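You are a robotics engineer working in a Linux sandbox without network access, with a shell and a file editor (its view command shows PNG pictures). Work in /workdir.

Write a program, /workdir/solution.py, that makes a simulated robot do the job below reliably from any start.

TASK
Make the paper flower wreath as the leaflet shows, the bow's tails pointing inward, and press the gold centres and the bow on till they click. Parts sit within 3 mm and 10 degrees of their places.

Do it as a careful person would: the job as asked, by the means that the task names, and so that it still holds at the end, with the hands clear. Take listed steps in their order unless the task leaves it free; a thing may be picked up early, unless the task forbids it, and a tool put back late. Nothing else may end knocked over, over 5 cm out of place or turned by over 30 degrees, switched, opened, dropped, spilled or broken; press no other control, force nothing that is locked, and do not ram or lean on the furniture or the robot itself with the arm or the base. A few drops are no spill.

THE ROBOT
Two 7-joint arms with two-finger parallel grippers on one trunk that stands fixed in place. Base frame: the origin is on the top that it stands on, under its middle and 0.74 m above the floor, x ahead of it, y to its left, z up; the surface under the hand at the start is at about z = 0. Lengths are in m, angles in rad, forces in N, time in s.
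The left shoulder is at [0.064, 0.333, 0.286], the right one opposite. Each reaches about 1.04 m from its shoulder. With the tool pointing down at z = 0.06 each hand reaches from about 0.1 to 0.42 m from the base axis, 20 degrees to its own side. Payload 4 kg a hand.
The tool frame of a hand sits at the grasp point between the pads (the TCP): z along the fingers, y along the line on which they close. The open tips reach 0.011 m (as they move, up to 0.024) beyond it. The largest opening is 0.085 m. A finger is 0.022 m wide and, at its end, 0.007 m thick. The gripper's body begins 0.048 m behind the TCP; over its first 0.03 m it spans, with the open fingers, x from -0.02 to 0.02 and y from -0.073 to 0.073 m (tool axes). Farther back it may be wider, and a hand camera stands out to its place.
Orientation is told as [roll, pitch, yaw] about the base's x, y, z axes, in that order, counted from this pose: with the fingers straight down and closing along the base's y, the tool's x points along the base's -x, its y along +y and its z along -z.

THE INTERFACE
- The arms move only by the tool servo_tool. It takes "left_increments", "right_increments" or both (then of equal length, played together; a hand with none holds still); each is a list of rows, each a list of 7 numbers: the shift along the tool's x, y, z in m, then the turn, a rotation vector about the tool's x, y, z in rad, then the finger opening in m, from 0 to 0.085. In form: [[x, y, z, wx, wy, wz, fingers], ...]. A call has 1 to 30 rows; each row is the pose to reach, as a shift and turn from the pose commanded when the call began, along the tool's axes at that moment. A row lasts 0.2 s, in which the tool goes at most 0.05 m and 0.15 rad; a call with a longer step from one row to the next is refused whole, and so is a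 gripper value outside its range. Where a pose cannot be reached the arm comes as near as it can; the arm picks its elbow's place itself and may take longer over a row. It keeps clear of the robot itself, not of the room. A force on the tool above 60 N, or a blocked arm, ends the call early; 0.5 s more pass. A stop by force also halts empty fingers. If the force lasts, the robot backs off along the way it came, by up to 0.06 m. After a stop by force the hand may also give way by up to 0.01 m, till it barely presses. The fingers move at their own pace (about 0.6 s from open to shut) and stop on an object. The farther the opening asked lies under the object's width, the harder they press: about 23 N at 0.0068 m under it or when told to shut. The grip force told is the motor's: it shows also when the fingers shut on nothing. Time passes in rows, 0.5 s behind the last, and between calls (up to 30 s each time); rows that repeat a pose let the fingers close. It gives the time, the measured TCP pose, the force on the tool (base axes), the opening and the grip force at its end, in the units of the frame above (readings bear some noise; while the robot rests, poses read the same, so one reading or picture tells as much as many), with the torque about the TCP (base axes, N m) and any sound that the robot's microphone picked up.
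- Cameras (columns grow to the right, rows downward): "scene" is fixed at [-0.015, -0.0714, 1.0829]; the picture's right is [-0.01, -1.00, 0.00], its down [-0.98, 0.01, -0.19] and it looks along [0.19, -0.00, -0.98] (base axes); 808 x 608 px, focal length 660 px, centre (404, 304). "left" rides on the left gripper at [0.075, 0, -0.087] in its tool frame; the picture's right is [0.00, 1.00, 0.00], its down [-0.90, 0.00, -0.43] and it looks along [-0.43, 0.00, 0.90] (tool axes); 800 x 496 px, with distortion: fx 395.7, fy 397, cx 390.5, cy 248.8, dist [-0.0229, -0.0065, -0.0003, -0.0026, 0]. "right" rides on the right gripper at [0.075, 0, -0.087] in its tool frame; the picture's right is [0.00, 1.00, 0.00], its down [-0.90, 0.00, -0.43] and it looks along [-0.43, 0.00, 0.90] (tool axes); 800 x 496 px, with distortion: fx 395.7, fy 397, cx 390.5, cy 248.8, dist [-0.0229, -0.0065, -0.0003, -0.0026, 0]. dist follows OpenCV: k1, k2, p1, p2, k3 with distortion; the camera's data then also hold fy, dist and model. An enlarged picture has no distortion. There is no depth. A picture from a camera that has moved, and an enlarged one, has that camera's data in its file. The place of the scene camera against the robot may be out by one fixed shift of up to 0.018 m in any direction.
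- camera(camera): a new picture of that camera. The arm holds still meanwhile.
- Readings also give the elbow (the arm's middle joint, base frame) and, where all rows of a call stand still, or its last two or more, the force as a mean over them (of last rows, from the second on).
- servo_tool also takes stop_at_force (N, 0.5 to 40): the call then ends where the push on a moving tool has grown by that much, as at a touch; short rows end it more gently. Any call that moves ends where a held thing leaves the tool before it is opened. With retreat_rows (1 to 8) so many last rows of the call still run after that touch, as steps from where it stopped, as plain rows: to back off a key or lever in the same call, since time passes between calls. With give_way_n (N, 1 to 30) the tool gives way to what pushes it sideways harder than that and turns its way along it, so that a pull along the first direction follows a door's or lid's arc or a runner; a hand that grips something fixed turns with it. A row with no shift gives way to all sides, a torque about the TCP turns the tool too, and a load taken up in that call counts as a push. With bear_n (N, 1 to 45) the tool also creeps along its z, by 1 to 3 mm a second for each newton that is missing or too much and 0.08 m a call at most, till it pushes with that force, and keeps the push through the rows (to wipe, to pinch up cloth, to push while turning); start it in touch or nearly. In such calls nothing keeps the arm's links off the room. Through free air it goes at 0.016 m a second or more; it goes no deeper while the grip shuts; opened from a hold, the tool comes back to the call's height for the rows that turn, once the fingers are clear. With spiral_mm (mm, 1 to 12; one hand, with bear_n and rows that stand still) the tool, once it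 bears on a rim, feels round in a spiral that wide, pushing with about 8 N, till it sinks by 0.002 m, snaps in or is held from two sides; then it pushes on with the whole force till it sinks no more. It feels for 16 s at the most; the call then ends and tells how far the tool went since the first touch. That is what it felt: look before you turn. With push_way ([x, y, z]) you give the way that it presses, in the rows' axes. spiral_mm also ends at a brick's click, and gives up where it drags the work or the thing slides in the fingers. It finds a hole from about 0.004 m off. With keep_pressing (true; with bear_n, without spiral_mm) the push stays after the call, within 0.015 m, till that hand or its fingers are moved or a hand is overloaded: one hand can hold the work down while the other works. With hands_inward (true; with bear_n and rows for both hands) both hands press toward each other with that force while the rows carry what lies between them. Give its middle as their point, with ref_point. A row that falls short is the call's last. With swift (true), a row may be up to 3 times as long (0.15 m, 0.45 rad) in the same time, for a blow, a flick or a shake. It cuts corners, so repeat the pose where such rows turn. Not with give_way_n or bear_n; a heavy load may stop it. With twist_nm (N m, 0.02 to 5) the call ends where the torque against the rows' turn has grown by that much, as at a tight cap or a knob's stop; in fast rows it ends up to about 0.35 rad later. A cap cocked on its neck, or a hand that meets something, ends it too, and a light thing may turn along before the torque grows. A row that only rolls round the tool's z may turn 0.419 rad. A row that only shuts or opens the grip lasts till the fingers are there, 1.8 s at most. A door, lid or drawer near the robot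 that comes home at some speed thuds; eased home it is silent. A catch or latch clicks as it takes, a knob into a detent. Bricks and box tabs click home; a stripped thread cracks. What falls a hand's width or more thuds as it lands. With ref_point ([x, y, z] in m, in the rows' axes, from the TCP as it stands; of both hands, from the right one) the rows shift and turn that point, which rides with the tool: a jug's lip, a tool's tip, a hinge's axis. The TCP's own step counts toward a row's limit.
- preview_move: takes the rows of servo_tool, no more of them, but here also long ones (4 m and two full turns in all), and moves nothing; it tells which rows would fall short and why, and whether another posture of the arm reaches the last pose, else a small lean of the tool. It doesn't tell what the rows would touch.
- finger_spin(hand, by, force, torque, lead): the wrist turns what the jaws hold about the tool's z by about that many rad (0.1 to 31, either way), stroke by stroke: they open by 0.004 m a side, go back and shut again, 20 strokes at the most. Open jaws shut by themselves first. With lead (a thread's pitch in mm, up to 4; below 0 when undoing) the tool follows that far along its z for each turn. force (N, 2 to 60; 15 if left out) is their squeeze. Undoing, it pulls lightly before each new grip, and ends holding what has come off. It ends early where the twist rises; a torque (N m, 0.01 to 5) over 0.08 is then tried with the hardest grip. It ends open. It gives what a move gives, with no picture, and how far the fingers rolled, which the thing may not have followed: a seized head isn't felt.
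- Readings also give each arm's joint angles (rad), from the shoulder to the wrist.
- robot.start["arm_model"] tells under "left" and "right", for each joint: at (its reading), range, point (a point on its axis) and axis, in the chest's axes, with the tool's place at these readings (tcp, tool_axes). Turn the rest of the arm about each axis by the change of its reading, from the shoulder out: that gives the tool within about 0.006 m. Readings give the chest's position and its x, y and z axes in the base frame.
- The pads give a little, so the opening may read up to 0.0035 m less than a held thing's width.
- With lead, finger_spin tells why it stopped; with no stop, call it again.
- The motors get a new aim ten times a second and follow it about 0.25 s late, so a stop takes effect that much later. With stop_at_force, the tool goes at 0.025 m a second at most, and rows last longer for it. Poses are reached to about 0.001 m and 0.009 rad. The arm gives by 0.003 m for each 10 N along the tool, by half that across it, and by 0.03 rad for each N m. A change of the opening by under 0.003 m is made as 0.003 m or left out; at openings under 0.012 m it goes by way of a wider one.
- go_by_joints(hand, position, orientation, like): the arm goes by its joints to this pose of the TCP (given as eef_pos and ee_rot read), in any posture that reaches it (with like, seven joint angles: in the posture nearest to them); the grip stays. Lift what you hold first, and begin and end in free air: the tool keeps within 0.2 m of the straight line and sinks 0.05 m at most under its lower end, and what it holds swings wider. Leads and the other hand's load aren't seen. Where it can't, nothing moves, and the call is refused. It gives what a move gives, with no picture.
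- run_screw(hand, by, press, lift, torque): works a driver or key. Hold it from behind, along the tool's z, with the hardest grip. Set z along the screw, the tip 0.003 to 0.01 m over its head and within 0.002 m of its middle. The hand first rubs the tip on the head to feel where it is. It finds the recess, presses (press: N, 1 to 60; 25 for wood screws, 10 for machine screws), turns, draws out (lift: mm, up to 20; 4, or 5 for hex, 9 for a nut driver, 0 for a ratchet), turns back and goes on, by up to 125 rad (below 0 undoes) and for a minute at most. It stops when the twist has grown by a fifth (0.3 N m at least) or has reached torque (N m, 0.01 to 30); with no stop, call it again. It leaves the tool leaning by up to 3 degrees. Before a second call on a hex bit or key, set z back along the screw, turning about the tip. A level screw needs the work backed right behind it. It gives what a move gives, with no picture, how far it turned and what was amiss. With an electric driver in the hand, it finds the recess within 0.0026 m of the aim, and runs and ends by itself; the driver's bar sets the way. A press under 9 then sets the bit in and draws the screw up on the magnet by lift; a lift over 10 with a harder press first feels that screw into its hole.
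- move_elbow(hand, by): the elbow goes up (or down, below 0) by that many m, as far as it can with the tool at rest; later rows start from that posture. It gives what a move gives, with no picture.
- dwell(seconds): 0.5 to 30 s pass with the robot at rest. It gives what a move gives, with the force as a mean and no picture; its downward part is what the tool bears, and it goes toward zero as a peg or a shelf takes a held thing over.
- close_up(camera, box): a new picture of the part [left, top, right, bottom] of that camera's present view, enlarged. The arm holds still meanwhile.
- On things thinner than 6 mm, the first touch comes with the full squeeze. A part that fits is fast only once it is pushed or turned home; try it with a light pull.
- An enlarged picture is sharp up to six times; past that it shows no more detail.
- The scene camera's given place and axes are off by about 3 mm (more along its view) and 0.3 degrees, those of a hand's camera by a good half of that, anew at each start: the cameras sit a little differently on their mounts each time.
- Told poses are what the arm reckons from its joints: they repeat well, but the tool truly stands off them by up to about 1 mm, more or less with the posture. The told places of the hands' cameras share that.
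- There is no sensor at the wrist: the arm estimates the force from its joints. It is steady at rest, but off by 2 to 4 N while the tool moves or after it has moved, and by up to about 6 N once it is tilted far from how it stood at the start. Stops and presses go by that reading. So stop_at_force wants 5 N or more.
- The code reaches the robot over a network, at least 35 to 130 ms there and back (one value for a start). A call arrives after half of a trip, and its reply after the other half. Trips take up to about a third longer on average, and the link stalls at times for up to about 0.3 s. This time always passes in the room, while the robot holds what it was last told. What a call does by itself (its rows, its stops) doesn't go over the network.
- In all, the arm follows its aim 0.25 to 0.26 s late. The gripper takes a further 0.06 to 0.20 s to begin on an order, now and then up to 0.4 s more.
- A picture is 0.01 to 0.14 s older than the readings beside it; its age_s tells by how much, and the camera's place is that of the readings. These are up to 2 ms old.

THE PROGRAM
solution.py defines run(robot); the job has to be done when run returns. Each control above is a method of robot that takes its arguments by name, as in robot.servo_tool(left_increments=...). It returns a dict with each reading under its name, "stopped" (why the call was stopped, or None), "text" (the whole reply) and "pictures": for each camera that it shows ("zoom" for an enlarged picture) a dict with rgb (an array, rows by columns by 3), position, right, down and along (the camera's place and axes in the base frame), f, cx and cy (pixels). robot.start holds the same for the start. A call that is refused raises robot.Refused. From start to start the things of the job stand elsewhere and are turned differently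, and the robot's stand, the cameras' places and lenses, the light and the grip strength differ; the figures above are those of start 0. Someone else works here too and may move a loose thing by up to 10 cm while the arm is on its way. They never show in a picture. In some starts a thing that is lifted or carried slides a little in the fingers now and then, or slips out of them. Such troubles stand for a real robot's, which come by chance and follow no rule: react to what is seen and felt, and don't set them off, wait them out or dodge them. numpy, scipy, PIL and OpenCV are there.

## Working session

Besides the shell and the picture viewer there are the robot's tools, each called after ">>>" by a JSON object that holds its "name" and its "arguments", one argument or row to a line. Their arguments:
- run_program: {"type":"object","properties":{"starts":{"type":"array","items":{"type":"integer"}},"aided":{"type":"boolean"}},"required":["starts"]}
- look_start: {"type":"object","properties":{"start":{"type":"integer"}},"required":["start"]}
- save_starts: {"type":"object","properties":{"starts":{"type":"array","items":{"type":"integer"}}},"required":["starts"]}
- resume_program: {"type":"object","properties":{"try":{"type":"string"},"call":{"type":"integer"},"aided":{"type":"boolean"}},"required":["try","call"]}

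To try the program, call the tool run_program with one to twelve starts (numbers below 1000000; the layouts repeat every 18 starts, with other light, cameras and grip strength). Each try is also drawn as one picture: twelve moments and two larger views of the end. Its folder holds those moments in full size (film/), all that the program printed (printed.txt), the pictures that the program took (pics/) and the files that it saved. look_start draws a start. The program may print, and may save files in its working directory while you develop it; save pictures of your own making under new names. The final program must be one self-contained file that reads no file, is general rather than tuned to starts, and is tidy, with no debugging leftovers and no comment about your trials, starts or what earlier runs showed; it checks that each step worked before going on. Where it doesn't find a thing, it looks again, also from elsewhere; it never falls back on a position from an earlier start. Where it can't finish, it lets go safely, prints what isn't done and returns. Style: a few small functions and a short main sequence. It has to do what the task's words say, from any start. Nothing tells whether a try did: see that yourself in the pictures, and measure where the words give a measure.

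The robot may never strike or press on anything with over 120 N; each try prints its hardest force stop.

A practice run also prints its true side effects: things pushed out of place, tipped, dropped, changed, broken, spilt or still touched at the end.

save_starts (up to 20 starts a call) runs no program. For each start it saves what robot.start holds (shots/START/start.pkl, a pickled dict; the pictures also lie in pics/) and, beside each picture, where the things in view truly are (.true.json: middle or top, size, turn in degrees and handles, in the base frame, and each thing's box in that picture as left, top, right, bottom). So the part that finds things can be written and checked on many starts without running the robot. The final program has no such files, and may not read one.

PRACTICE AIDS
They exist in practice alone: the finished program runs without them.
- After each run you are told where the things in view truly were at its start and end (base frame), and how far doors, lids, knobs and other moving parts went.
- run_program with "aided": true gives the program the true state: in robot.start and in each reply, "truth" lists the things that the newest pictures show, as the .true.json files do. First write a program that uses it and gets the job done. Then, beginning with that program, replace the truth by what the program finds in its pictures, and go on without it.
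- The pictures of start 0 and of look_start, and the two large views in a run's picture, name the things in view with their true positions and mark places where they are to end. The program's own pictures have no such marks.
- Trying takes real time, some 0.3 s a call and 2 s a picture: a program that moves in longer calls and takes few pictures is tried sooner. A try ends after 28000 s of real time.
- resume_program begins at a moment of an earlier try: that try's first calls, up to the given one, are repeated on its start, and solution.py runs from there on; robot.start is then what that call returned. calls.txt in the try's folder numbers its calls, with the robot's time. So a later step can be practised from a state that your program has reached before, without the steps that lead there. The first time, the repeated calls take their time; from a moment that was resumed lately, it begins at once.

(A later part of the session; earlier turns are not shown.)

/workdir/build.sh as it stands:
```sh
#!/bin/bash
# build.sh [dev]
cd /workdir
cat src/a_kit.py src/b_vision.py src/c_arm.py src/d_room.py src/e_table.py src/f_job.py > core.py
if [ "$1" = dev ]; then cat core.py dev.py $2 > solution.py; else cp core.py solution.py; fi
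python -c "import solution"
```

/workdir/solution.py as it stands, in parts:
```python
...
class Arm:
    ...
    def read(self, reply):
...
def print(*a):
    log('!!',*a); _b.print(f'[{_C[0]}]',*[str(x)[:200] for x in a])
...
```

>>> {"name": "run_program", "arguments": {
  "starts": [171,186,193,230,211,228,120,201,204,112,125,149],
  "aided": true
}}

```text
start 171: the program ran to its end; ended at 564 s after 341 calls; force stops 0; side effects: none; picture: runs/042_start171/film.png
truly, at the start (base frame, m): wreath ring middle [0.27, -0.07, 0.012], turned -90.0 degrees; leaf rosette middle [0.159, 0.1, 0.005], turned 25.0 degrees; large white flower middle [0.321, -0.21, 0.004], turned 39.0 degrees; small white flower middle [0.415, -0.035, 0.003], turned -77.0 degrees; leaf rosette middle [0.109, -0.189, 0.005], turned 109.0 degrees; large red flower middle [0.298, 0.066, 0.004], turned 8.0 degrees; small red flower middle [0.138, -0.275, 0.003], turned 46.0 degrees; leaf rosette middle [0.32, 0.262, 0.005], turned -5.0 degrees; small blue flower middle [0.006, 0.168, 0.003], turned 131.0 degrees; gold flower centre middle [0.44, 0.204, 0.006], turned 101.0 degrees; gold flower centre middle [0.435, -0.141, 0.006], turned -161.0 degrees; gold flower centre middle [0.347, -0.408, 0.006], turned 100.0 degrees; purple paper bow middle [0.313, -0.308, 0.006], turned 129.0 degrees; wreath leaflet middle [0.559, -0.04, 0.133], turned -91.0 degrees; blue snowflake t-shirt middle [0.326, -0.746, 0.024], its own corners (two of the hem, then the upper outer ends) [[0.302, -0.731, 0.002], [0.248, -0.704, 0.003], [0.264, -0.688, 0.004], [0.394, -0.769, 0.001]], the middle of its top edge [0.292, -0.631, 0.002], 26% lying open
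truly, at the end (base frame, m): wreath ring middle [0.27, -0.07, 0.012], turned -90.0 degrees; leaf rosette middle [0.246, -0.003, 0.014], turned 30.0 degrees; large white flower middle [0.246, -0.003, 0.016], turned 61.0 degrees; small white flower middle [0.246, -0.003, 0.018], turned -90.0 degrees; leaf rosette middle [0.246, -0.136, 0.014], turned 150.0 degrees; large red flower middle [0.199, -0.069, 0.016], turned 0.0 degrees; small red flower middle [0.199, -0.07, 0.018], turned 90.0 degrees; leaf rosette middle [0.2, -0.07, 0.014], turned -90.0 degrees; large blue flower middle [0.246, -0.136, 0.016], turned 60.0 degrees; small blue flower middle [0.245, -0.136, 0.018], turned 30.0 degrees; gold flower centre middle [0.199, -0.069, 0.025], turned 171.0 degrees; gold flower centre middle [0.246, -0.003, 0.025], turned -110.0 degrees; gold flower centre middle [0.246, -0.136, 0.025], turned 110.0 degrees; purple paper bow middle [0.333, -0.07, 0.015], turned -90.0 degrees
[340] The wreath is done.
VERDICT 9 [1. 1. 0.]

start 186: the program ran to its end; ended at 633 s after 373 calls; force stops 0; side effects: none; picture: runs/042_start186/film.png
truly, at the start (base frame, m): wreath ring middle [0.251, 0.19, 0.012], turned 126.0 degrees; leaf rosette middle [0.712, 0.212, 0.005], turned 173.0 degrees; large white flower middle [-0.001, 0.179, 0.004], turned 163.0 degrees; small white flower middle [0.632, 0.405, 0.003], turned -169.0 degrees; leaf rosette middle [0.227, -0.163, 0.005], turned -44.0 degrees; large red flower middle [0.575, 0.231, 0.004], turned 143.0 degrees; small red flower middle [0.335, 0.017, 0.003], turned 107.0 degrees; leaf rosette middle [0.511, 0.31, 0.005], turned -91.0 degrees; large blue flower middle [0.137, 0.041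, 0.004], turned 135.0 degrees; small blue flower middle [0.385, 0.104, 0.003], turned 125.0 degrees; gold flower centre middle [0.371, 0.493, 0.006], turned -7.0 degrees; gold flower centre middle [0.464, 0.176, 0.006], turned 153.0 degrees; gold flower centre middle [0.458, 0.242, 0.006], turned 55.0 degrees; purple paper bow middle [0.254, -0.068, 0.006], turned 57.0 degrees; wreath leaflet middle [0.541, -0.02, 0.133], turned -134.0 degrees
truly, at the end (base frame, m): wreath ring middle [0.252, 0.191, 0.012], turned 126.0 degrees; leaf rosette middle [0.31, 0.233, 0.014], turned -114.0 degrees; large white flower middle [0.311, 0.151, 0.016], turned 97.0 degrees; small white flower middle [0.311, 0.152, 0.018], turned 126.0 degrees; leaf rosette middle [0.312, 0.152, 0.014], turned 6.0 degrees; large red flower middle [0.31, 0.233, 0.016], turned 97.0 degrees; small red flower middle [0.31, 0.233, 0.018], turned 126.0 degrees; leaf rosette middle [0.232, 0.259, 0.014], turned -54.0 degrees; large blue flower middle [0.232, 0.259, 0.016], turned 157.0 degrees; small blue flower middle [0.232, 0.259, 0.018], turned 126.0 degrees; gold flower centre middle [0.232, 0.259, 0.025], turned -20.0 degrees; gold flower centre middle [0.31, 0.233, 0.025], turned 159.0 degrees; gold flower centre middle [0.311, 0.152, 0.025], turned 22.0 degrees; purple paper bow middle [0.202, 0.154, 0.015], turned 127.0 degrees; wreath leaflet middle [0.541, -0.02, 0.133], turned -134.0 degrees
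[253] Trouble with the gold centre: it is not where it was seen.
[260] Trouble with the gold centre: it is not where it was seen.
[372] The wreath is done.
VERDICT 13 [1.3 1.  0. ]

start 193: the program ran to its end; ended at 538 s after 327 calls; force stops 0; side effects: none; picture: runs/042_start193/film.png
truly, at the start (base frame, m): wreath ring middle [0.27, -0.02, 0.012], turned -90.0 degrees; leaf rosette middle [0.24, 0.151, 0.005], turned -156.0 degrees; large white flower middle [0.301, -0.36, 0.004], turned -35.0 degrees; small white flower middle [0.425, 0.264, 0.003], turned -6.0 degrees; leaf rosette middle [0.246, -0.224, 0.005], turned -76.0 degrees; large red flower middle [0.341, -0.199, 0.004], turned 13.0 degrees; small red flower middle [0.096, 0.002, 0.003], turned -24.0 degrees; leaf rosette middle [0.037, 0.174, 0.005], turned -95.0 degrees; large blue flower middle [0.192, -0.304, 0.004], turned 5.0 degrees; small blue flower middle [0.407, 0.074, 0.003], turned -46.0 degrees; gold flower centre middle [0.329, 0.16, 0.006], turned 105.0 degrees; gold flower centre middle [0.306, 0.202, 0.006], turned 166.0 degrees; gold flower centre middle [0.46, -0.276, 0.006], turned 20.0 degrees; purple paper bow middle [0.141, -0.176, 0.006], turned -40.0 degrees; wreath leaflet middle [0.551, -0.02, 0.133], turned -90.0 degrees
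truly, at the end (base frame, m): wreath ring middle [0.27, -0.02, 0.012], turned -90.0 degrees; leaf rosette middle [0.246, 0.047, 0.014], turned -150.0 degrees; large white flower middle [0.245, 0.047, 0.016], turned 60.0 degrees; small white flower middle [0.246, 0.047, 0.018], turned -30.0 degrees; leaf rosette middle [0.199, -0.02, 0.014], turned -90.0 degrees; large red flower middle [0.2, -0.02, 0.016], turned 61.0 degrees; small red flower middle [0.199, -0.02, 0.018], turned -91.0 degrees; leaf rosette middle [0.246, -0.087, 0.014], turned -151.0 degrees; large blue flower middle [0.246, -0.087, 0.016], turned 61.0 degrees; small blue flower middle [0.246, -0.086, 0.018], turned -31.0 degrees; gold flower centre middle [0.246, 0.047, 0.025], turned 95.0 degrees; gold flower centre middle [0.199, -0.02, 0.025], turned 156.0 degrees; gold flower centre middle [0.246, -0.087, 0.025], turned 53.0 degrees; purple paper bow middle [0.332, -0.02, 0.015], turned -91.0 degrees
[326] The wreath is done.
VERDICT 13 [1. 1. 0.]

start 230: the program ran to its end; ended at 554 s after 339 calls; force stops 0; side effects: none; picture: runs/042_start230/film.png
truly, at the start (base frame, m): wreath ring middle [0.353, -0.126, 0.012], turned -92.0 degrees; leaf rosette middle [0.145, 0.195, 0.005], turned 40.0 degrees; large white flower middle [0.176, -0.428, 0.004], turned -166.0 degrees; small white flower middle [0.169, 0.025, 0.003], turned 94.0 degrees; leaf rosette middle [0.251, -0.293, 0.005], turned 75.0 degrees; large red flower middle [0.449, 0.053, 0.004], turned -88.0 degrees; small red flower middle [0.432, -0.297, 0.003], turned -166.0 degrees; leaf rosette middle [0.414, 0.224, 0.005], turned -49.0 degrees; large blue flower middle [0.172, -0.172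, 0.004], turned -121.0 degrees; small blue flower middle [0.305, 0.078, 0.003], turned 12.0 degrees; gold flower centre middle [0.159, -0.084, 0.006], turned 56.0 degrees; gold flower centre middle [0.22, 0.023, 0.006], turned -180.0 degrees; gold flower centre middle [0.114, -0.231, 0.006], turned -12.0 degrees; purple paper bow middle [0.351, -0.349, 0.006], turned 32.0 degrees; wreath leaflet middle [0.604, -0.102, 0.133], turned -92.0 degrees; blue snowflake t-shirt middle [0.376, -0.796, 0.024], its own corners (two of the hem, then the upper outer ends) [[0.353, -0.781, 0.002], [0.298, -0.754, 0.003], [0.314, -0.738, 0.004], [0.444, -0.819, 0.001]], the middle of its top edge [0.342, -0.681, 0.002], 26% lying open
truly, at the end (base frame, m): wreath ring middle [0.353, -0.126, 0.012], turned -92.0 degrees; leaf rosette middle [0.282, -0.124, 0.014], turned -31.0 degrees; large white flower middle [0.33, -0.058, 0.016], turned 178.0 degrees; small white flower middle [0.33, -0.059, 0.018], turned 88.0 degrees; leaf rosette middle [0.33, -0.058, 0.014], turned 88.0 degrees; large red flower middle [0.282, -0.124, 0.016], turned -121.0 degrees; small red flower middle [0.281, -0.124, 0.018], turned -92.0 degrees; leaf rosette middle [0.326, -0.192, 0.014], turned -92.0 degrees; large blue flower middle [0.326, -0.192, 0.016], turned -121.0 degrees; small blue flower middle [0.326, -0.192, 0.018], turned -32.0 degrees; gold flower centre middle [0.282, -0.124, 0.025], turned 24.0 degrees; gold flower centre middle [0.33, -0.059, 0.025], turned 148.0 degrees; gold flower centre middle [0.327, -0.192, 0.025], turned -3.0 degrees; purple paper bow middle [0.415, -0.128, 0.015], turned -92.0 degrees
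[338] The wreath is done.
VERDICT 13 [1.2 1.  0. ]

start 211: the program ran to its end; ended at 537 s after 331 calls; force stops 0; side effects: none; picture: runs/042_start211/film.png
truly, at the start (base frame, m): wreath ring middle [0.27, -0.02, 0.012], turned -90.0 degrees; leaf rosette middle [0.24, 0.151, 0.005], turned -156.0 degrees; large white flower middle [0.301, -0.36, 0.004], turned -35.0 degrees; small white flower middle [0.425, 0.264, 0.003], turned -6.0 degrees; leaf rosette middle [0.246, -0.224, 0.005], turned -76.0 degrees; large red flower middle [0.341, -0.199, 0.004], turned 13.0 degrees; small red flower middle [0.096, 0.002, 0.003], turned -24.0 degrees; leaf rosette middle [0.037, 0.174, 0.005], turned -95.0 degrees; large blue flower middle [0.192, -0.304, 0.004], turned 5.0 degrees; small blue flower middle [0.407, 0.075, 0.003], turned -46.0 degrees; gold flower centre middle [0.329, 0.161, 0.006], turned 105.0 degrees; gold flower centre middle [0.306, 0.202, 0.006], turned 166.0 degrees; gold flower centre middle [0.46, -0.276, 0.006], turned 21.0 degrees; purple paper bow middle [0.141, -0.176, 0.006], turned -40.0 degrees; wreath leaflet middle [0.551, -0.02, 0.133], turned -90.0 degrees
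truly, at the end (base frame, m): wreath ring middle [0.27, -0.02, 0.012], turned -90.0 degrees; leaf rosette middle [0.246, 0.047, 0.014], turned -150.0 degrees; large white flower middle [0.246, 0.047, 0.016], turned 61.0 degrees; small white flower middle [0.246, 0.047, 0.018], turned -30.0 degrees; leaf rosette middle [0.199, -0.02, 0.014], turned -90.0 degrees; large red flower middle [0.199, -0.02, 0.016], turned 60.0 degrees; small red flower middle [0.199, -0.02, 0.018], turned -90.0 degrees; leaf rosette middle [0.246, -0.087, 0.014], turned -150.0 degrees; large blue flower middle [0.246, -0.087, 0.016], turned 60.0 degrees; small blue flower middle [0.246, -0.086, 0.018], turned -30.0 degrees; gold flower centre middle [0.246, 0.047, 0.025], turned 95.0 degrees; gold flower centre middle [0.199, -0.02, 0.025], turned 156.0 degrees; gold flower centre middle [0.246, -0.086, 0.025], turned 31.0 degrees; purple paper bow middle [0.333, -0.02, 0.015], turned -90.0 degrees
[330] The wreath is done.
VERDICT 13 [1. 1. 0.]

start 228: the program ran to its end; ended at 554 s after 335 calls; force stops 0; side effects: none; picture: runs/042_start228/film.png
truly, at the start (base frame, m): wreath ring middle [0.277, 0.092, 0.012], turned -88.0 degrees; leaf rosette middle [0.066, 0.211, 0.005], turned -68.0 degrees; large white flower middle [0.358, -0.149, 0.004], turned 146.0 degrees; small white flower middle [0.264, 0.298, 0.003], turned -146.0 degrees; leaf rosette middle [0.077, -0.095, 0.005], turned -167.0 degrees; large red flower middle [0.408, 0.334, 0.004], turned -2.0 degrees; small red flower middle [0.142, -0.17, 0.003], turned 42.0 degrees; leaf rosette middle [0.16, 0.269, 0.005], turned 75.0 degrees; large blue flower middle [0.324, -0.059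, 0.004], turned 154.0 degrees; gold flower centre middle [0.14, 0.177, 0.006], turned -114.0 degrees; gold flower centre middle [0.325, 0.256, 0.006], turned 18.0 degrees; gold flower centre middle [0.251, -0.096, 0.006], turned 76.0 degrees; purple paper bow middle [0.243, -0.05, 0.006], turned -1.0 degrees; wreath leaflet middle [0.556, 0.082, 0.133], turned -89.0 degrees
truly, at the end (base frame, m): wreath ring middle [0.277, 0.093, 0.012], turned -88.0 degrees; leaf rosette middle [0.206, 0.09, 0.014], turned -87.0 degrees; large white flower middle [0.25, 0.158, 0.016], turned -117.0 degrees; small white flower middle [0.25, 0.159, 0.018], turned -148.0 degrees; leaf rosette middle [0.255, 0.025, 0.014], turned -148.0 degrees; large red flower middle [0.206, 0.09, 0.016], turned -57.0 degrees; small red flower middle [0.206, 0.09, 0.018], turned 92.0 degrees; leaf rosette middle [0.25, 0.159, 0.014], turned 32.0 degrees; large blue flower middle [0.255, 0.025, 0.016], turned 123.0 degrees; small blue flower middle [0.255, 0.025, 0.018], turned -88.0 degrees; gold flower centre middle [0.25, 0.158, 0.025], turned -122.0 degrees; gold flower centre middle [0.255, 0.025, 0.025], turned -50.0 degrees; gold flower centre middle [0.206, 0.09, 0.025], turned 69.0 degrees; purple paper bow middle [0.339, 0.095, 0.015], turned -88.0 degrees
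[334] The wreath is done.
VERDICT 13 [0.9 1.  0. ]

start 120: the program ran to its end; ended at 664 s after 389 calls; force stops 0; side effects: none; picture: runs/042_start120/film.png
truly, at the start (base frame, m): wreath ring middle [0.277, 0.092, 0.012], turned -88.0 degrees; leaf rosette middle [0.065, 0.211, 0.005], turned -68.0 degrees; large white flower middle [0.358, -0.149, 0.004], turned 146.0 degrees; small white flower middle [0.264, 0.299, 0.003], turned -146.0 degrees; leaf rosette middle [0.078, -0.095, 0.005], turned -167.0 degrees; large red flower middle [0.408, 0.334, 0.004], turned -2.0 degrees; small red flower middle [0.142, -0.17, 0.003], turned 42.0 degrees; leaf rosette middle [0.16, 0.269, 0.005], turned 75.0 degrees; large blue flower middle [0.324, -0.059, 0.004], turned 154.0 degrees; small blue flower middle [0.298, 0.46, 0.003], turned 18.0 degrees; gold flower centre middle [0.139, 0.177, 0.006], turned -114.0 degrees; gold flower centre middle [0.325, 0.256, 0.006], turned 18.0 degrees; gold flower centre middle [0.251, -0.096, 0.006], turned 76.0 degrees; purple paper bow middle [0.243, -0.05, 0.006], turned -1.0 degrees; wreath leaflet middle [0.556, 0.082, 0.133], turned -89.0 degrees
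truly, at the end (base frame, m): wreath ring middle [0.276, 0.092, 0.012], turned -87.0 degrees; leaf rosette middle [0.206, 0.088, 0.014], turned -88.0 degrees; large white flower middle [0.249, 0.157, 0.016], turned 64.0 degrees; small white flower middle [0.249, 0.157, 0.018], turned -147.0 degrees; leaf rosette middle [0.255, 0.024, 0.014], turned -147.0 degrees; large red flower middle [0.206, 0.088, 0.016], turned -56.0 degrees; small red flower middle [0.205, 0.089, 0.018], turned 93.0 degrees; leaf rosette middle [0.249, 0.158, 0.014], turned 31.0 degrees; large blue flower middle [0.255, 0.024, 0.016], turned -176.0 degrees; small blue flower middle [0.255, 0.024, 0.018], turned -148.0 degrees; gold flower centre middle [0.205, 0.089, 0.025], turned -122.0 degrees; gold flower centre middle [0.249, 0.158, 0.025], turned 11.0 degrees; gold flower centre middle [0.255, 0.024, 0.025], turned 109.0 degrees; purple paper bow middle [0.338, 0.095, 0.015], turned -88.0 degrees
[127] Trouble with the white large: the part left the fingers.
[283] Trouble with the gold centre: it is not where it was seen.
[288] Trouble with the gold centre: it is not where it was seen.
[388] The wreath is done.
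VERDICT 13 [1. 2. 0.]

start 201: the program ran to its end; ended at 526 s after 324 calls; force stops 0; side effects: none; picture: runs/042_start201/film.png
truly, at the start (base frame, m): wreath ring middle [0.285, 0.049, 0.012], turned -82.0 degrees; leaf rosette middle [0.276, 0.221, 0.005], turned -149.0 degrees; large white flower middle [0.114, -0.049, 0.004], turned 41.0 degrees; small white flower middle [0.416, 0.337, 0.003], turned 0.0 degrees; leaf rosette middle [0.202, -0.169, 0.005], turned -79.0 degrees; large red flower middle [0.175, 0.248, 0.004], turned 116.0 degrees; small red flower middle [0.339, -0.134, 0.003], turned 18.0 degrees; leaf rosette middle [0.262, 0.312, 0.005], turned 51.0 degrees; large blue flower middle [0.092, -0.201, 0.004], turned 101.0 degrees; small blue flower middle [0.361, 0.208, 0.003], turned 107.0 degrees; gold flower centre middle [0.352, 0.357, 0.006], turned -24.0 degrees; gold flower centre middle [0.369, 0.31, 0.006], turned 155.0 degrees; gold flower centre middle [0.359, -0.197, 0.006], turned 142.0 degrees; purple paper bow middle [0.087, 0.084, 0.006], turned -46.0 degrees; wreath leaflet middle [0.53, 0.096, 0.133], turned -90.0 degrees
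truly, at the end (base frame, m): wreath ring middle [0.285, 0.049, 0.012], turned -82.0 degrees; leaf rosette middle [0.215, 0.039, 0.014], turned -143.0 degrees; large white flower middle [0.253, 0.111, 0.016], turned 68.0 degrees; small white flower middle [0.252, 0.111, 0.018], turned -23.0 degrees; leaf rosette middle [0.27, -0.021, 0.014], turned -82.0 degrees; large red flower middle [0.215, 0.039, 0.016], turned 69.0 degrees; small red flower middle [0.215, 0.039, 0.018], turned 38.0 degrees; leaf rosette middle [0.252, 0.111, 0.014], turned 97.0 degrees; large blue flower middle [0.27, -0.021, 0.016], turned 128.0 degrees; small blue flower middle [0.27, -0.021, 0.018], turned 38.0 degrees; gold flower centre middle [0.27, -0.021, 0.025], turned -106.0 degrees; gold flower centre middle [0.252, 0.111, 0.025], turned 92.0 degrees; gold flower centre middle [0.215, 0.039, 0.025], turned -140.0 degrees; purple paper bow middle [0.347, 0.057, 0.015], turned -83.0 degrees; wreath leaflet middle [0.53, 0.096, 0.133], turned -90.0 degrees
[323] The wreath is done.
VERDICT 10 [1.5 1.  0. ]

start 204: the program ran to its end; ended at 634 s after 364 calls; force stops 0; side effects: none; picture: runs/042_start204/film.png
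truly, at the start (base frame, m): wreath ring middle [0.251, 0.19, 0.012], turned 126.0 degrees; leaf rosette middle [0.712, 0.212, 0.005], turned 173.0 degrees; large white flower middle [-0.001, 0.179, 0.004], turned 163.0 degrees; small white flower middle [0.632, 0.405, 0.003], turned -169.0 degrees; leaf rosette middle [0.227, -0.163, 0.005], turned -44.0 degrees; large red flower middle [0.575, 0.231, 0.004], turned 143.0 degrees; small red flower middle [0.335, 0.017, 0.003], turned 107.0 degrees; leaf rosette middle [0.511, 0.31, 0.005], turned -91.0 degrees; small blue flower middle [0.385, 0.104, 0.003], turned 125.0 degrees; gold flower centre middle [0.371, 0.493, 0.006], turned -7.0 degrees; gold flower centre middle [0.464, 0.176, 0.006], turned 153.0 degrees; gold flower centre middle [0.458, 0.242, 0.006], turned 55.0 degrees; purple paper bow middle [0.254, -0.068, 0.006], turned 57.0 degrees; wreath leaflet middle [0.541, -0.02, 0.133], turned -134.0 degrees
truly, at the end (base frame, m): wreath ring middle [0.252, 0.191, 0.012], turned 126.0 degrees; leaf rosette middle [0.232, 0.259, 0.014], turned -115.0 degrees; large white flower middle [0.311, 0.15, 0.016], turned 95.0 degrees; small white flower middle [0.31, 0.151, 0.018], turned 126.0 degrees; leaf rosette middle [0.311, 0.15, 0.014], turned 5.0 degrees; large red flower middle [0.31, 0.232, 0.016], turned 96.0 degrees; small red flower middle [0.309, 0.232, 0.018], turned 126.0 degrees; leaf rosette middle [0.309, 0.232, 0.014], turned -174.0 degrees; large blue flower middle [0.232, 0.259, 0.016], turned 155.0 degrees; small blue flower middle [0.232, 0.259, 0.018], turned -174.0 degrees; gold flower centre middle [0.232, 0.259, 0.025], turned -1.0 degrees; gold flower centre middle [0.311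, 0.151, 0.025], turned -161.0 degrees; gold flower centre middle [0.309, 0.232, 0.025], turned 40.0 degrees; purple paper bow middle [0.201, 0.154, 0.015], turned 126.0 degrees; wreath leaflet middle [0.541, -0.02, 0.133], turned -134.0 degrees
[363] The wreath is done.
VERDICT 11 [1.3 1.  0. ]

start 112: the program ran to its end; ended at 524 s after 314 calls; force stops 0; side effects: none; picture: runs/042_start112/film.png
truly, at the start (base frame, m): wreath ring middle [0.262, -0.013, 0.012], turned -90.0 degrees; leaf rosette middle [0.318, 0.398, 0.005], turned 153.0 degrees; large white flower middle [0.402, -0.009, 0.004], turned -87.0 degrees; small white flower middle [0.405, 0.078, 0.003], turned -87.0 degrees; leaf rosette middle [0.072, -0.102, 0.005], turned -33.0 degrees; large red flower middle [0.333, 0.148, 0.004], turned 54.0 degrees; small red flower middle [0.311, -0.148, 0.003], turned -1.0 degrees; leaf rosette middle [0.193, 0.362, 0.005], turned 60.0 degrees; large blue flower middle [0.438, -0.255, 0.004], turned -149.0 degrees; small blue flower middle [0.039, 0.192, 0.003], turned 134.0 degrees; gold flower centre middle [0.251, 0.221, 0.006], turned -75.0 degrees; gold flower centre middle [0.132, 0.182, 0.006], turned 109.0 degrees; gold flower centre middle [0.356, -0.18, 0.006], turned 100.0 degrees; purple paper bow middle [0.131, -0.214, 0.006], turned -133.0 degrees; wreath leaflet middle [0.551, 0.03, 0.133], turned -90.0 degrees
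truly, at the end (base frame, m): wreath ring middle [0.262, -0.014, 0.012], turned -90.0 degrees; leaf rosette middle [0.238, -0.081, 0.014], turned 30.0 degrees; large white flower middle [0.238, 0.053, 0.016], turned -119.0 degrees; small white flower middle [0.238, 0.053, 0.018], turned -90.0 degrees; leaf rosette middle [0.238, 0.053, 0.014], turned -30.0 degrees; large red flower middle [0.192, -0.014, 0.016], turned 121.0 degrees; small red flower middle [0.191, -0.014, 0.018], turned -30.0 degrees; leaf rosette middle [0.192, -0.013, 0.014], turned -30.0 degrees; large blue flower middle [0.238, -0.08, 0.016], turned -119.0 degrees; small blue flower middle [0.238, -0.08, 0.018], turned 90.0 degrees; gold flower centre middle [0.191, -0.014, 0.025], turned -85.0 degrees; gold flower centre middle [0.238, 0.053, 0.025], turned 99.0 degrees; gold flower centre middle [0.238, -0.08, 0.025], turned 130.0 degrees; purple paper bow middle [0.325, -0.013, 0.015], turned -90.0 degrees
[235] Trouble with the gold centre: it is not where it was seen.
[313] The wreath is done.
VERDICT 13 [1.4 1.  0. ]

start 125: the program ran to its end; ended at 536 s after 319 calls; force stops 0; side effects: none; picture: runs/042_start125/film.png
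truly, at the start (base frame, m): wreath ring middle [0.293, -0.078, 0.012], turned -94.0 degrees; leaf rosette middle [0.112, 0.044, 0.005], turned -19.0 degrees; large white flower middle [0.441, -0.369, 0.004], turned 118.0 degrees; small white flower middle [0.335, 0.174, 0.003], turned -122.0 degrees; leaf rosette middle [0.194, -0.265, 0.005], turned -51.0 degrees; large red flower middle [0.341, 0.083, 0.004], turned -72.0 degrees; small red flower middle [0.369, -0.283, 0.003], turned -70.0 degrees; leaf rosette middle [0.053, 0.137, 0.005], turned 130.0 degrees; large blue flower middle [0.233, -0.358, 0.004], turned 104.0 degrees; small blue flower middle [0.204, 0.251, 0.003], turned -60.0 degrees; gold flower centre middle [0.284, 0.12, 0.006], turned 147.0 degrees; gold flower centre middle [0.196, 0.146, 0.006], turned 169.0 degrees; gold flower centre middle [0.333, -0.216, 0.006], turned -2.0 degrees; purple paper bow middle [0.096, -0.119, 0.006], turned -74.0 degrees; wreath leaflet middle [0.556, -0.072, 0.133], turned -91.0 degrees
truly, at the end (base frame, m): wreath ring middle [0.293, -0.077, 0.012], turned -94.0 degrees; leaf rosette middle [0.274, -0.009, 0.014], turned 26.0 degrees; large white flower middle [0.274, -0.009, 0.016], turned 177.0 degrees; small white flower middle [0.274, -0.009, 0.018], turned -154.0 degrees; leaf rosette middle [0.222, -0.072, 0.014], turned -34.0 degrees; large red flower middle [0.222, -0.072, 0.016], turned -64.0 degrees; small red flower middle [0.223, -0.072, 0.018], turned -34.0 degrees; leaf rosette middle [0.264, -0.142, 0.014], turned 26.0 degrees; large blue flower middle [0.264, -0.142, 0.016], turned 176.0 degrees; small blue flower middle [0.264, -0.142, 0.018], turned -154.0 degrees; gold flower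 centre middle [0.274, -0.009, 0.025], turned 153.0 degrees; gold flower centre middle [0.264, -0.142, 0.025], turned 155.0 degrees; gold flower centre middle [0.222, -0.072, 0.025], turned 5.0 degrees; purple paper bow middle [0.355, -0.082, 0.015], turned -94.0 degrees
[179] Trouble with the red small: it is not where it was seen.
[318] The wreath is done.
VERDICT 13 [0.8 1.  0. ]

start 149: the program ran to its end; ended at 516 s after 316 calls; force stops 0; side effects: none; picture: runs/042_start149/film.png
truly, at the start (base frame, m): wreath ring middle [0.347, -0.059, 0.012], turned -82.0 degrees; leaf rosette middle [0.163, 0.089, 0.005], turned 130.0 degrees; large white flower middle [0.041, -0.104, 0.004], turned -69.0 degrees; small white flower middle [0.562, 0.231, 0.003], turned -27.0 degrees; leaf rosette middle [0.24, -0.221, 0.005], turned 0.0 degrees; large red flower middle [0.266, 0.144, 0.004], turned -148.0 degrees; small red flower middle [0.177, -0.042, 0.003], turned -159.0 degrees; leaf rosette middle [0.416, 0.17, 0.005], turned -15.0 degrees; large blue flower middle [0.382, -0.237, 0.004], turned -175.0 degrees; small blue flower middle [0.381, 0.256, 0.003], turned 22.0 degrees; gold flower centre middle [0.188, 0.212, 0.006], turned -85.0 degrees; gold flower centre middle [0.254, 0.28, 0.006], turned -103.0 degrees; gold flower centre middle [0.365, 0.076, 0.006], turned 176.0 degrees; purple paper bow middle [0.08, -0.236, 0.006], turned -87.0 degrees; wreath leaflet middle [0.597, -0.048, 0.133], turned -91.0 degrees
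truly, at the end (base frame, m): wreath ring middle [0.346, -0.058, 0.012], turned -82.0 degrees; leaf rosette middle [0.313, 0.005, 0.014], turned 98.0 degrees; large white flower middle [0.313, 0.005, 0.016], turned -50.0 degrees; small white flower middle [0.313, 0.004, 0.018], turned -83.0 degrees; leaf rosette middle [0.276, -0.068, 0.014], turned 39.0 degrees; large red flower middle [0.276, -0.068, 0.016], turned -170.0 degrees; small red flower middle [0.276, -0.068, 0.018], turned -142.0 degrees; leaf rosette middle [0.332, -0.128, 0.014], turned -82.0 degrees; large blue flower middle [0.331, -0.128, 0.016], turned -171.0 degrees; small blue flower middle [0.332, -0.128, 0.018], turned -22.0 degrees; gold flower centre middle [0.276, -0.068, 0.025], turned -146.0 degrees; gold flower centre middle [0.331, -0.128, 0.025], turned 175.0 degrees; gold flower centre middle [0.313, 0.004, 0.025], turned 155.0 degrees; purple paper bow middle [0.408, -0.05, 0.015], turned -82.0 degrees
[315] The wreath is done.
VERDICT 13 [0.9 2.  0. ]
```

```bash
cd /workdir && ./build.sh && cp -r src src_bak5 && cp solution.py solution_clean_v1.py && wc -l solution.py && awk 'length>110{print FILENAME": "FNR": "length}' solution.py; grep -nE "open\(|imwrite|truth|pickle|start [0-9]|TODO|debug|print\(" solution.py; python -m pyflakes solution.py 2>&1 | head; python - <<'E'
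import ast,re
s=open('/workdir/solution.py').read(); t=ast.parse(s)
names=[n.name for n in ast.walk(t) if isinstance(n,(ast.FunctionDef,ast.ClassDef))]+[x.id for n in t.body if isinstance(n,ast.Assign) for y in n.targets for x in ast.walk(y) if isinstance(x,ast.Name)]
print('unused',[n for n in set(names) if len(re.findall(r'\b'+n+r'\b',s))<2])
print(sorted(((n.end_lineno-n.lineno+1,n.name) for n in ast.walk(t) if isinstance(n,ast.FunctionDef)),reverse=True)[:6])
E
sed -n '/^def close_pose/,/^def find_peg/p' solution.py; find runs/042_start149 -maxdepth 1 -not -name 'd0*' | head
```

```text
1485 solution.py
1436:            print(f"Trouble with the {colour} {kind}: {reason}.")
1479:        print("The wreath is done.")
1483:        print(f"Stopped: {reason}.")
1485:            print(f"Not done: the {colour} {kind} on the {peg} peg.")
python3.13: No module named pyflakes
unused ['run']
[(29, 'route'), (27, 'flower_lies'), (26, 'search_wreath'), (25, 'find_leaflet'), (24, 'match'), (21, 'set_down')]
def close_pose(picture, lie, guess, reach, turn):
    """The pose of a part in an enlarged picture, and its score; a print gives height and tilt, too."""
    frame, score = rough_pose(picture, lie, guess, reach, turn, 0.25 * MM if lie.body is None else 0.15 * MM)
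    if lie.body is not None and facing(picture, lie, frame) > 0.5:
        score += np.interp(darkness(picture, apply(frame, lie.outline[:, 0])), (0.1, 0.6), (-0.25, 0.1))
    if lie.marks is None:
        return frame, score
    view = picture.around(frame[:3, 3], length(lie.marks).max() + 0.016, 0.1 * MM)
    light = blur(view.log.mean(2), 1.4)
    values, share = refine(view, light, lambda trial: apply(nudged(frame, trial), lie.marks), np.zeros(6),
                           (10, 7, 4, 3))
    if share > 0.75:
        return nudged(frame, values), share
    pixels = view.project(apply(frame, lie.outline[:, 0]))
    visible = np.mean(sample(cv2.erode(light, np.ones((7, 7))), pixels) < GLARE)
    return frame, score / max(visible, 0.3) if visible < 0.96 else 0    # in glare the outline has to do


def find_peg(picture, guess, reach):
runs/042_start149
runs/042_start149/log.txt
runs/042_start149/film
runs/042_start149/calls.txt
runs/042_start149/solution.py
runs/042_start149/printed.txt
runs/042_start149/pics
runs/042_start149/film.png
```

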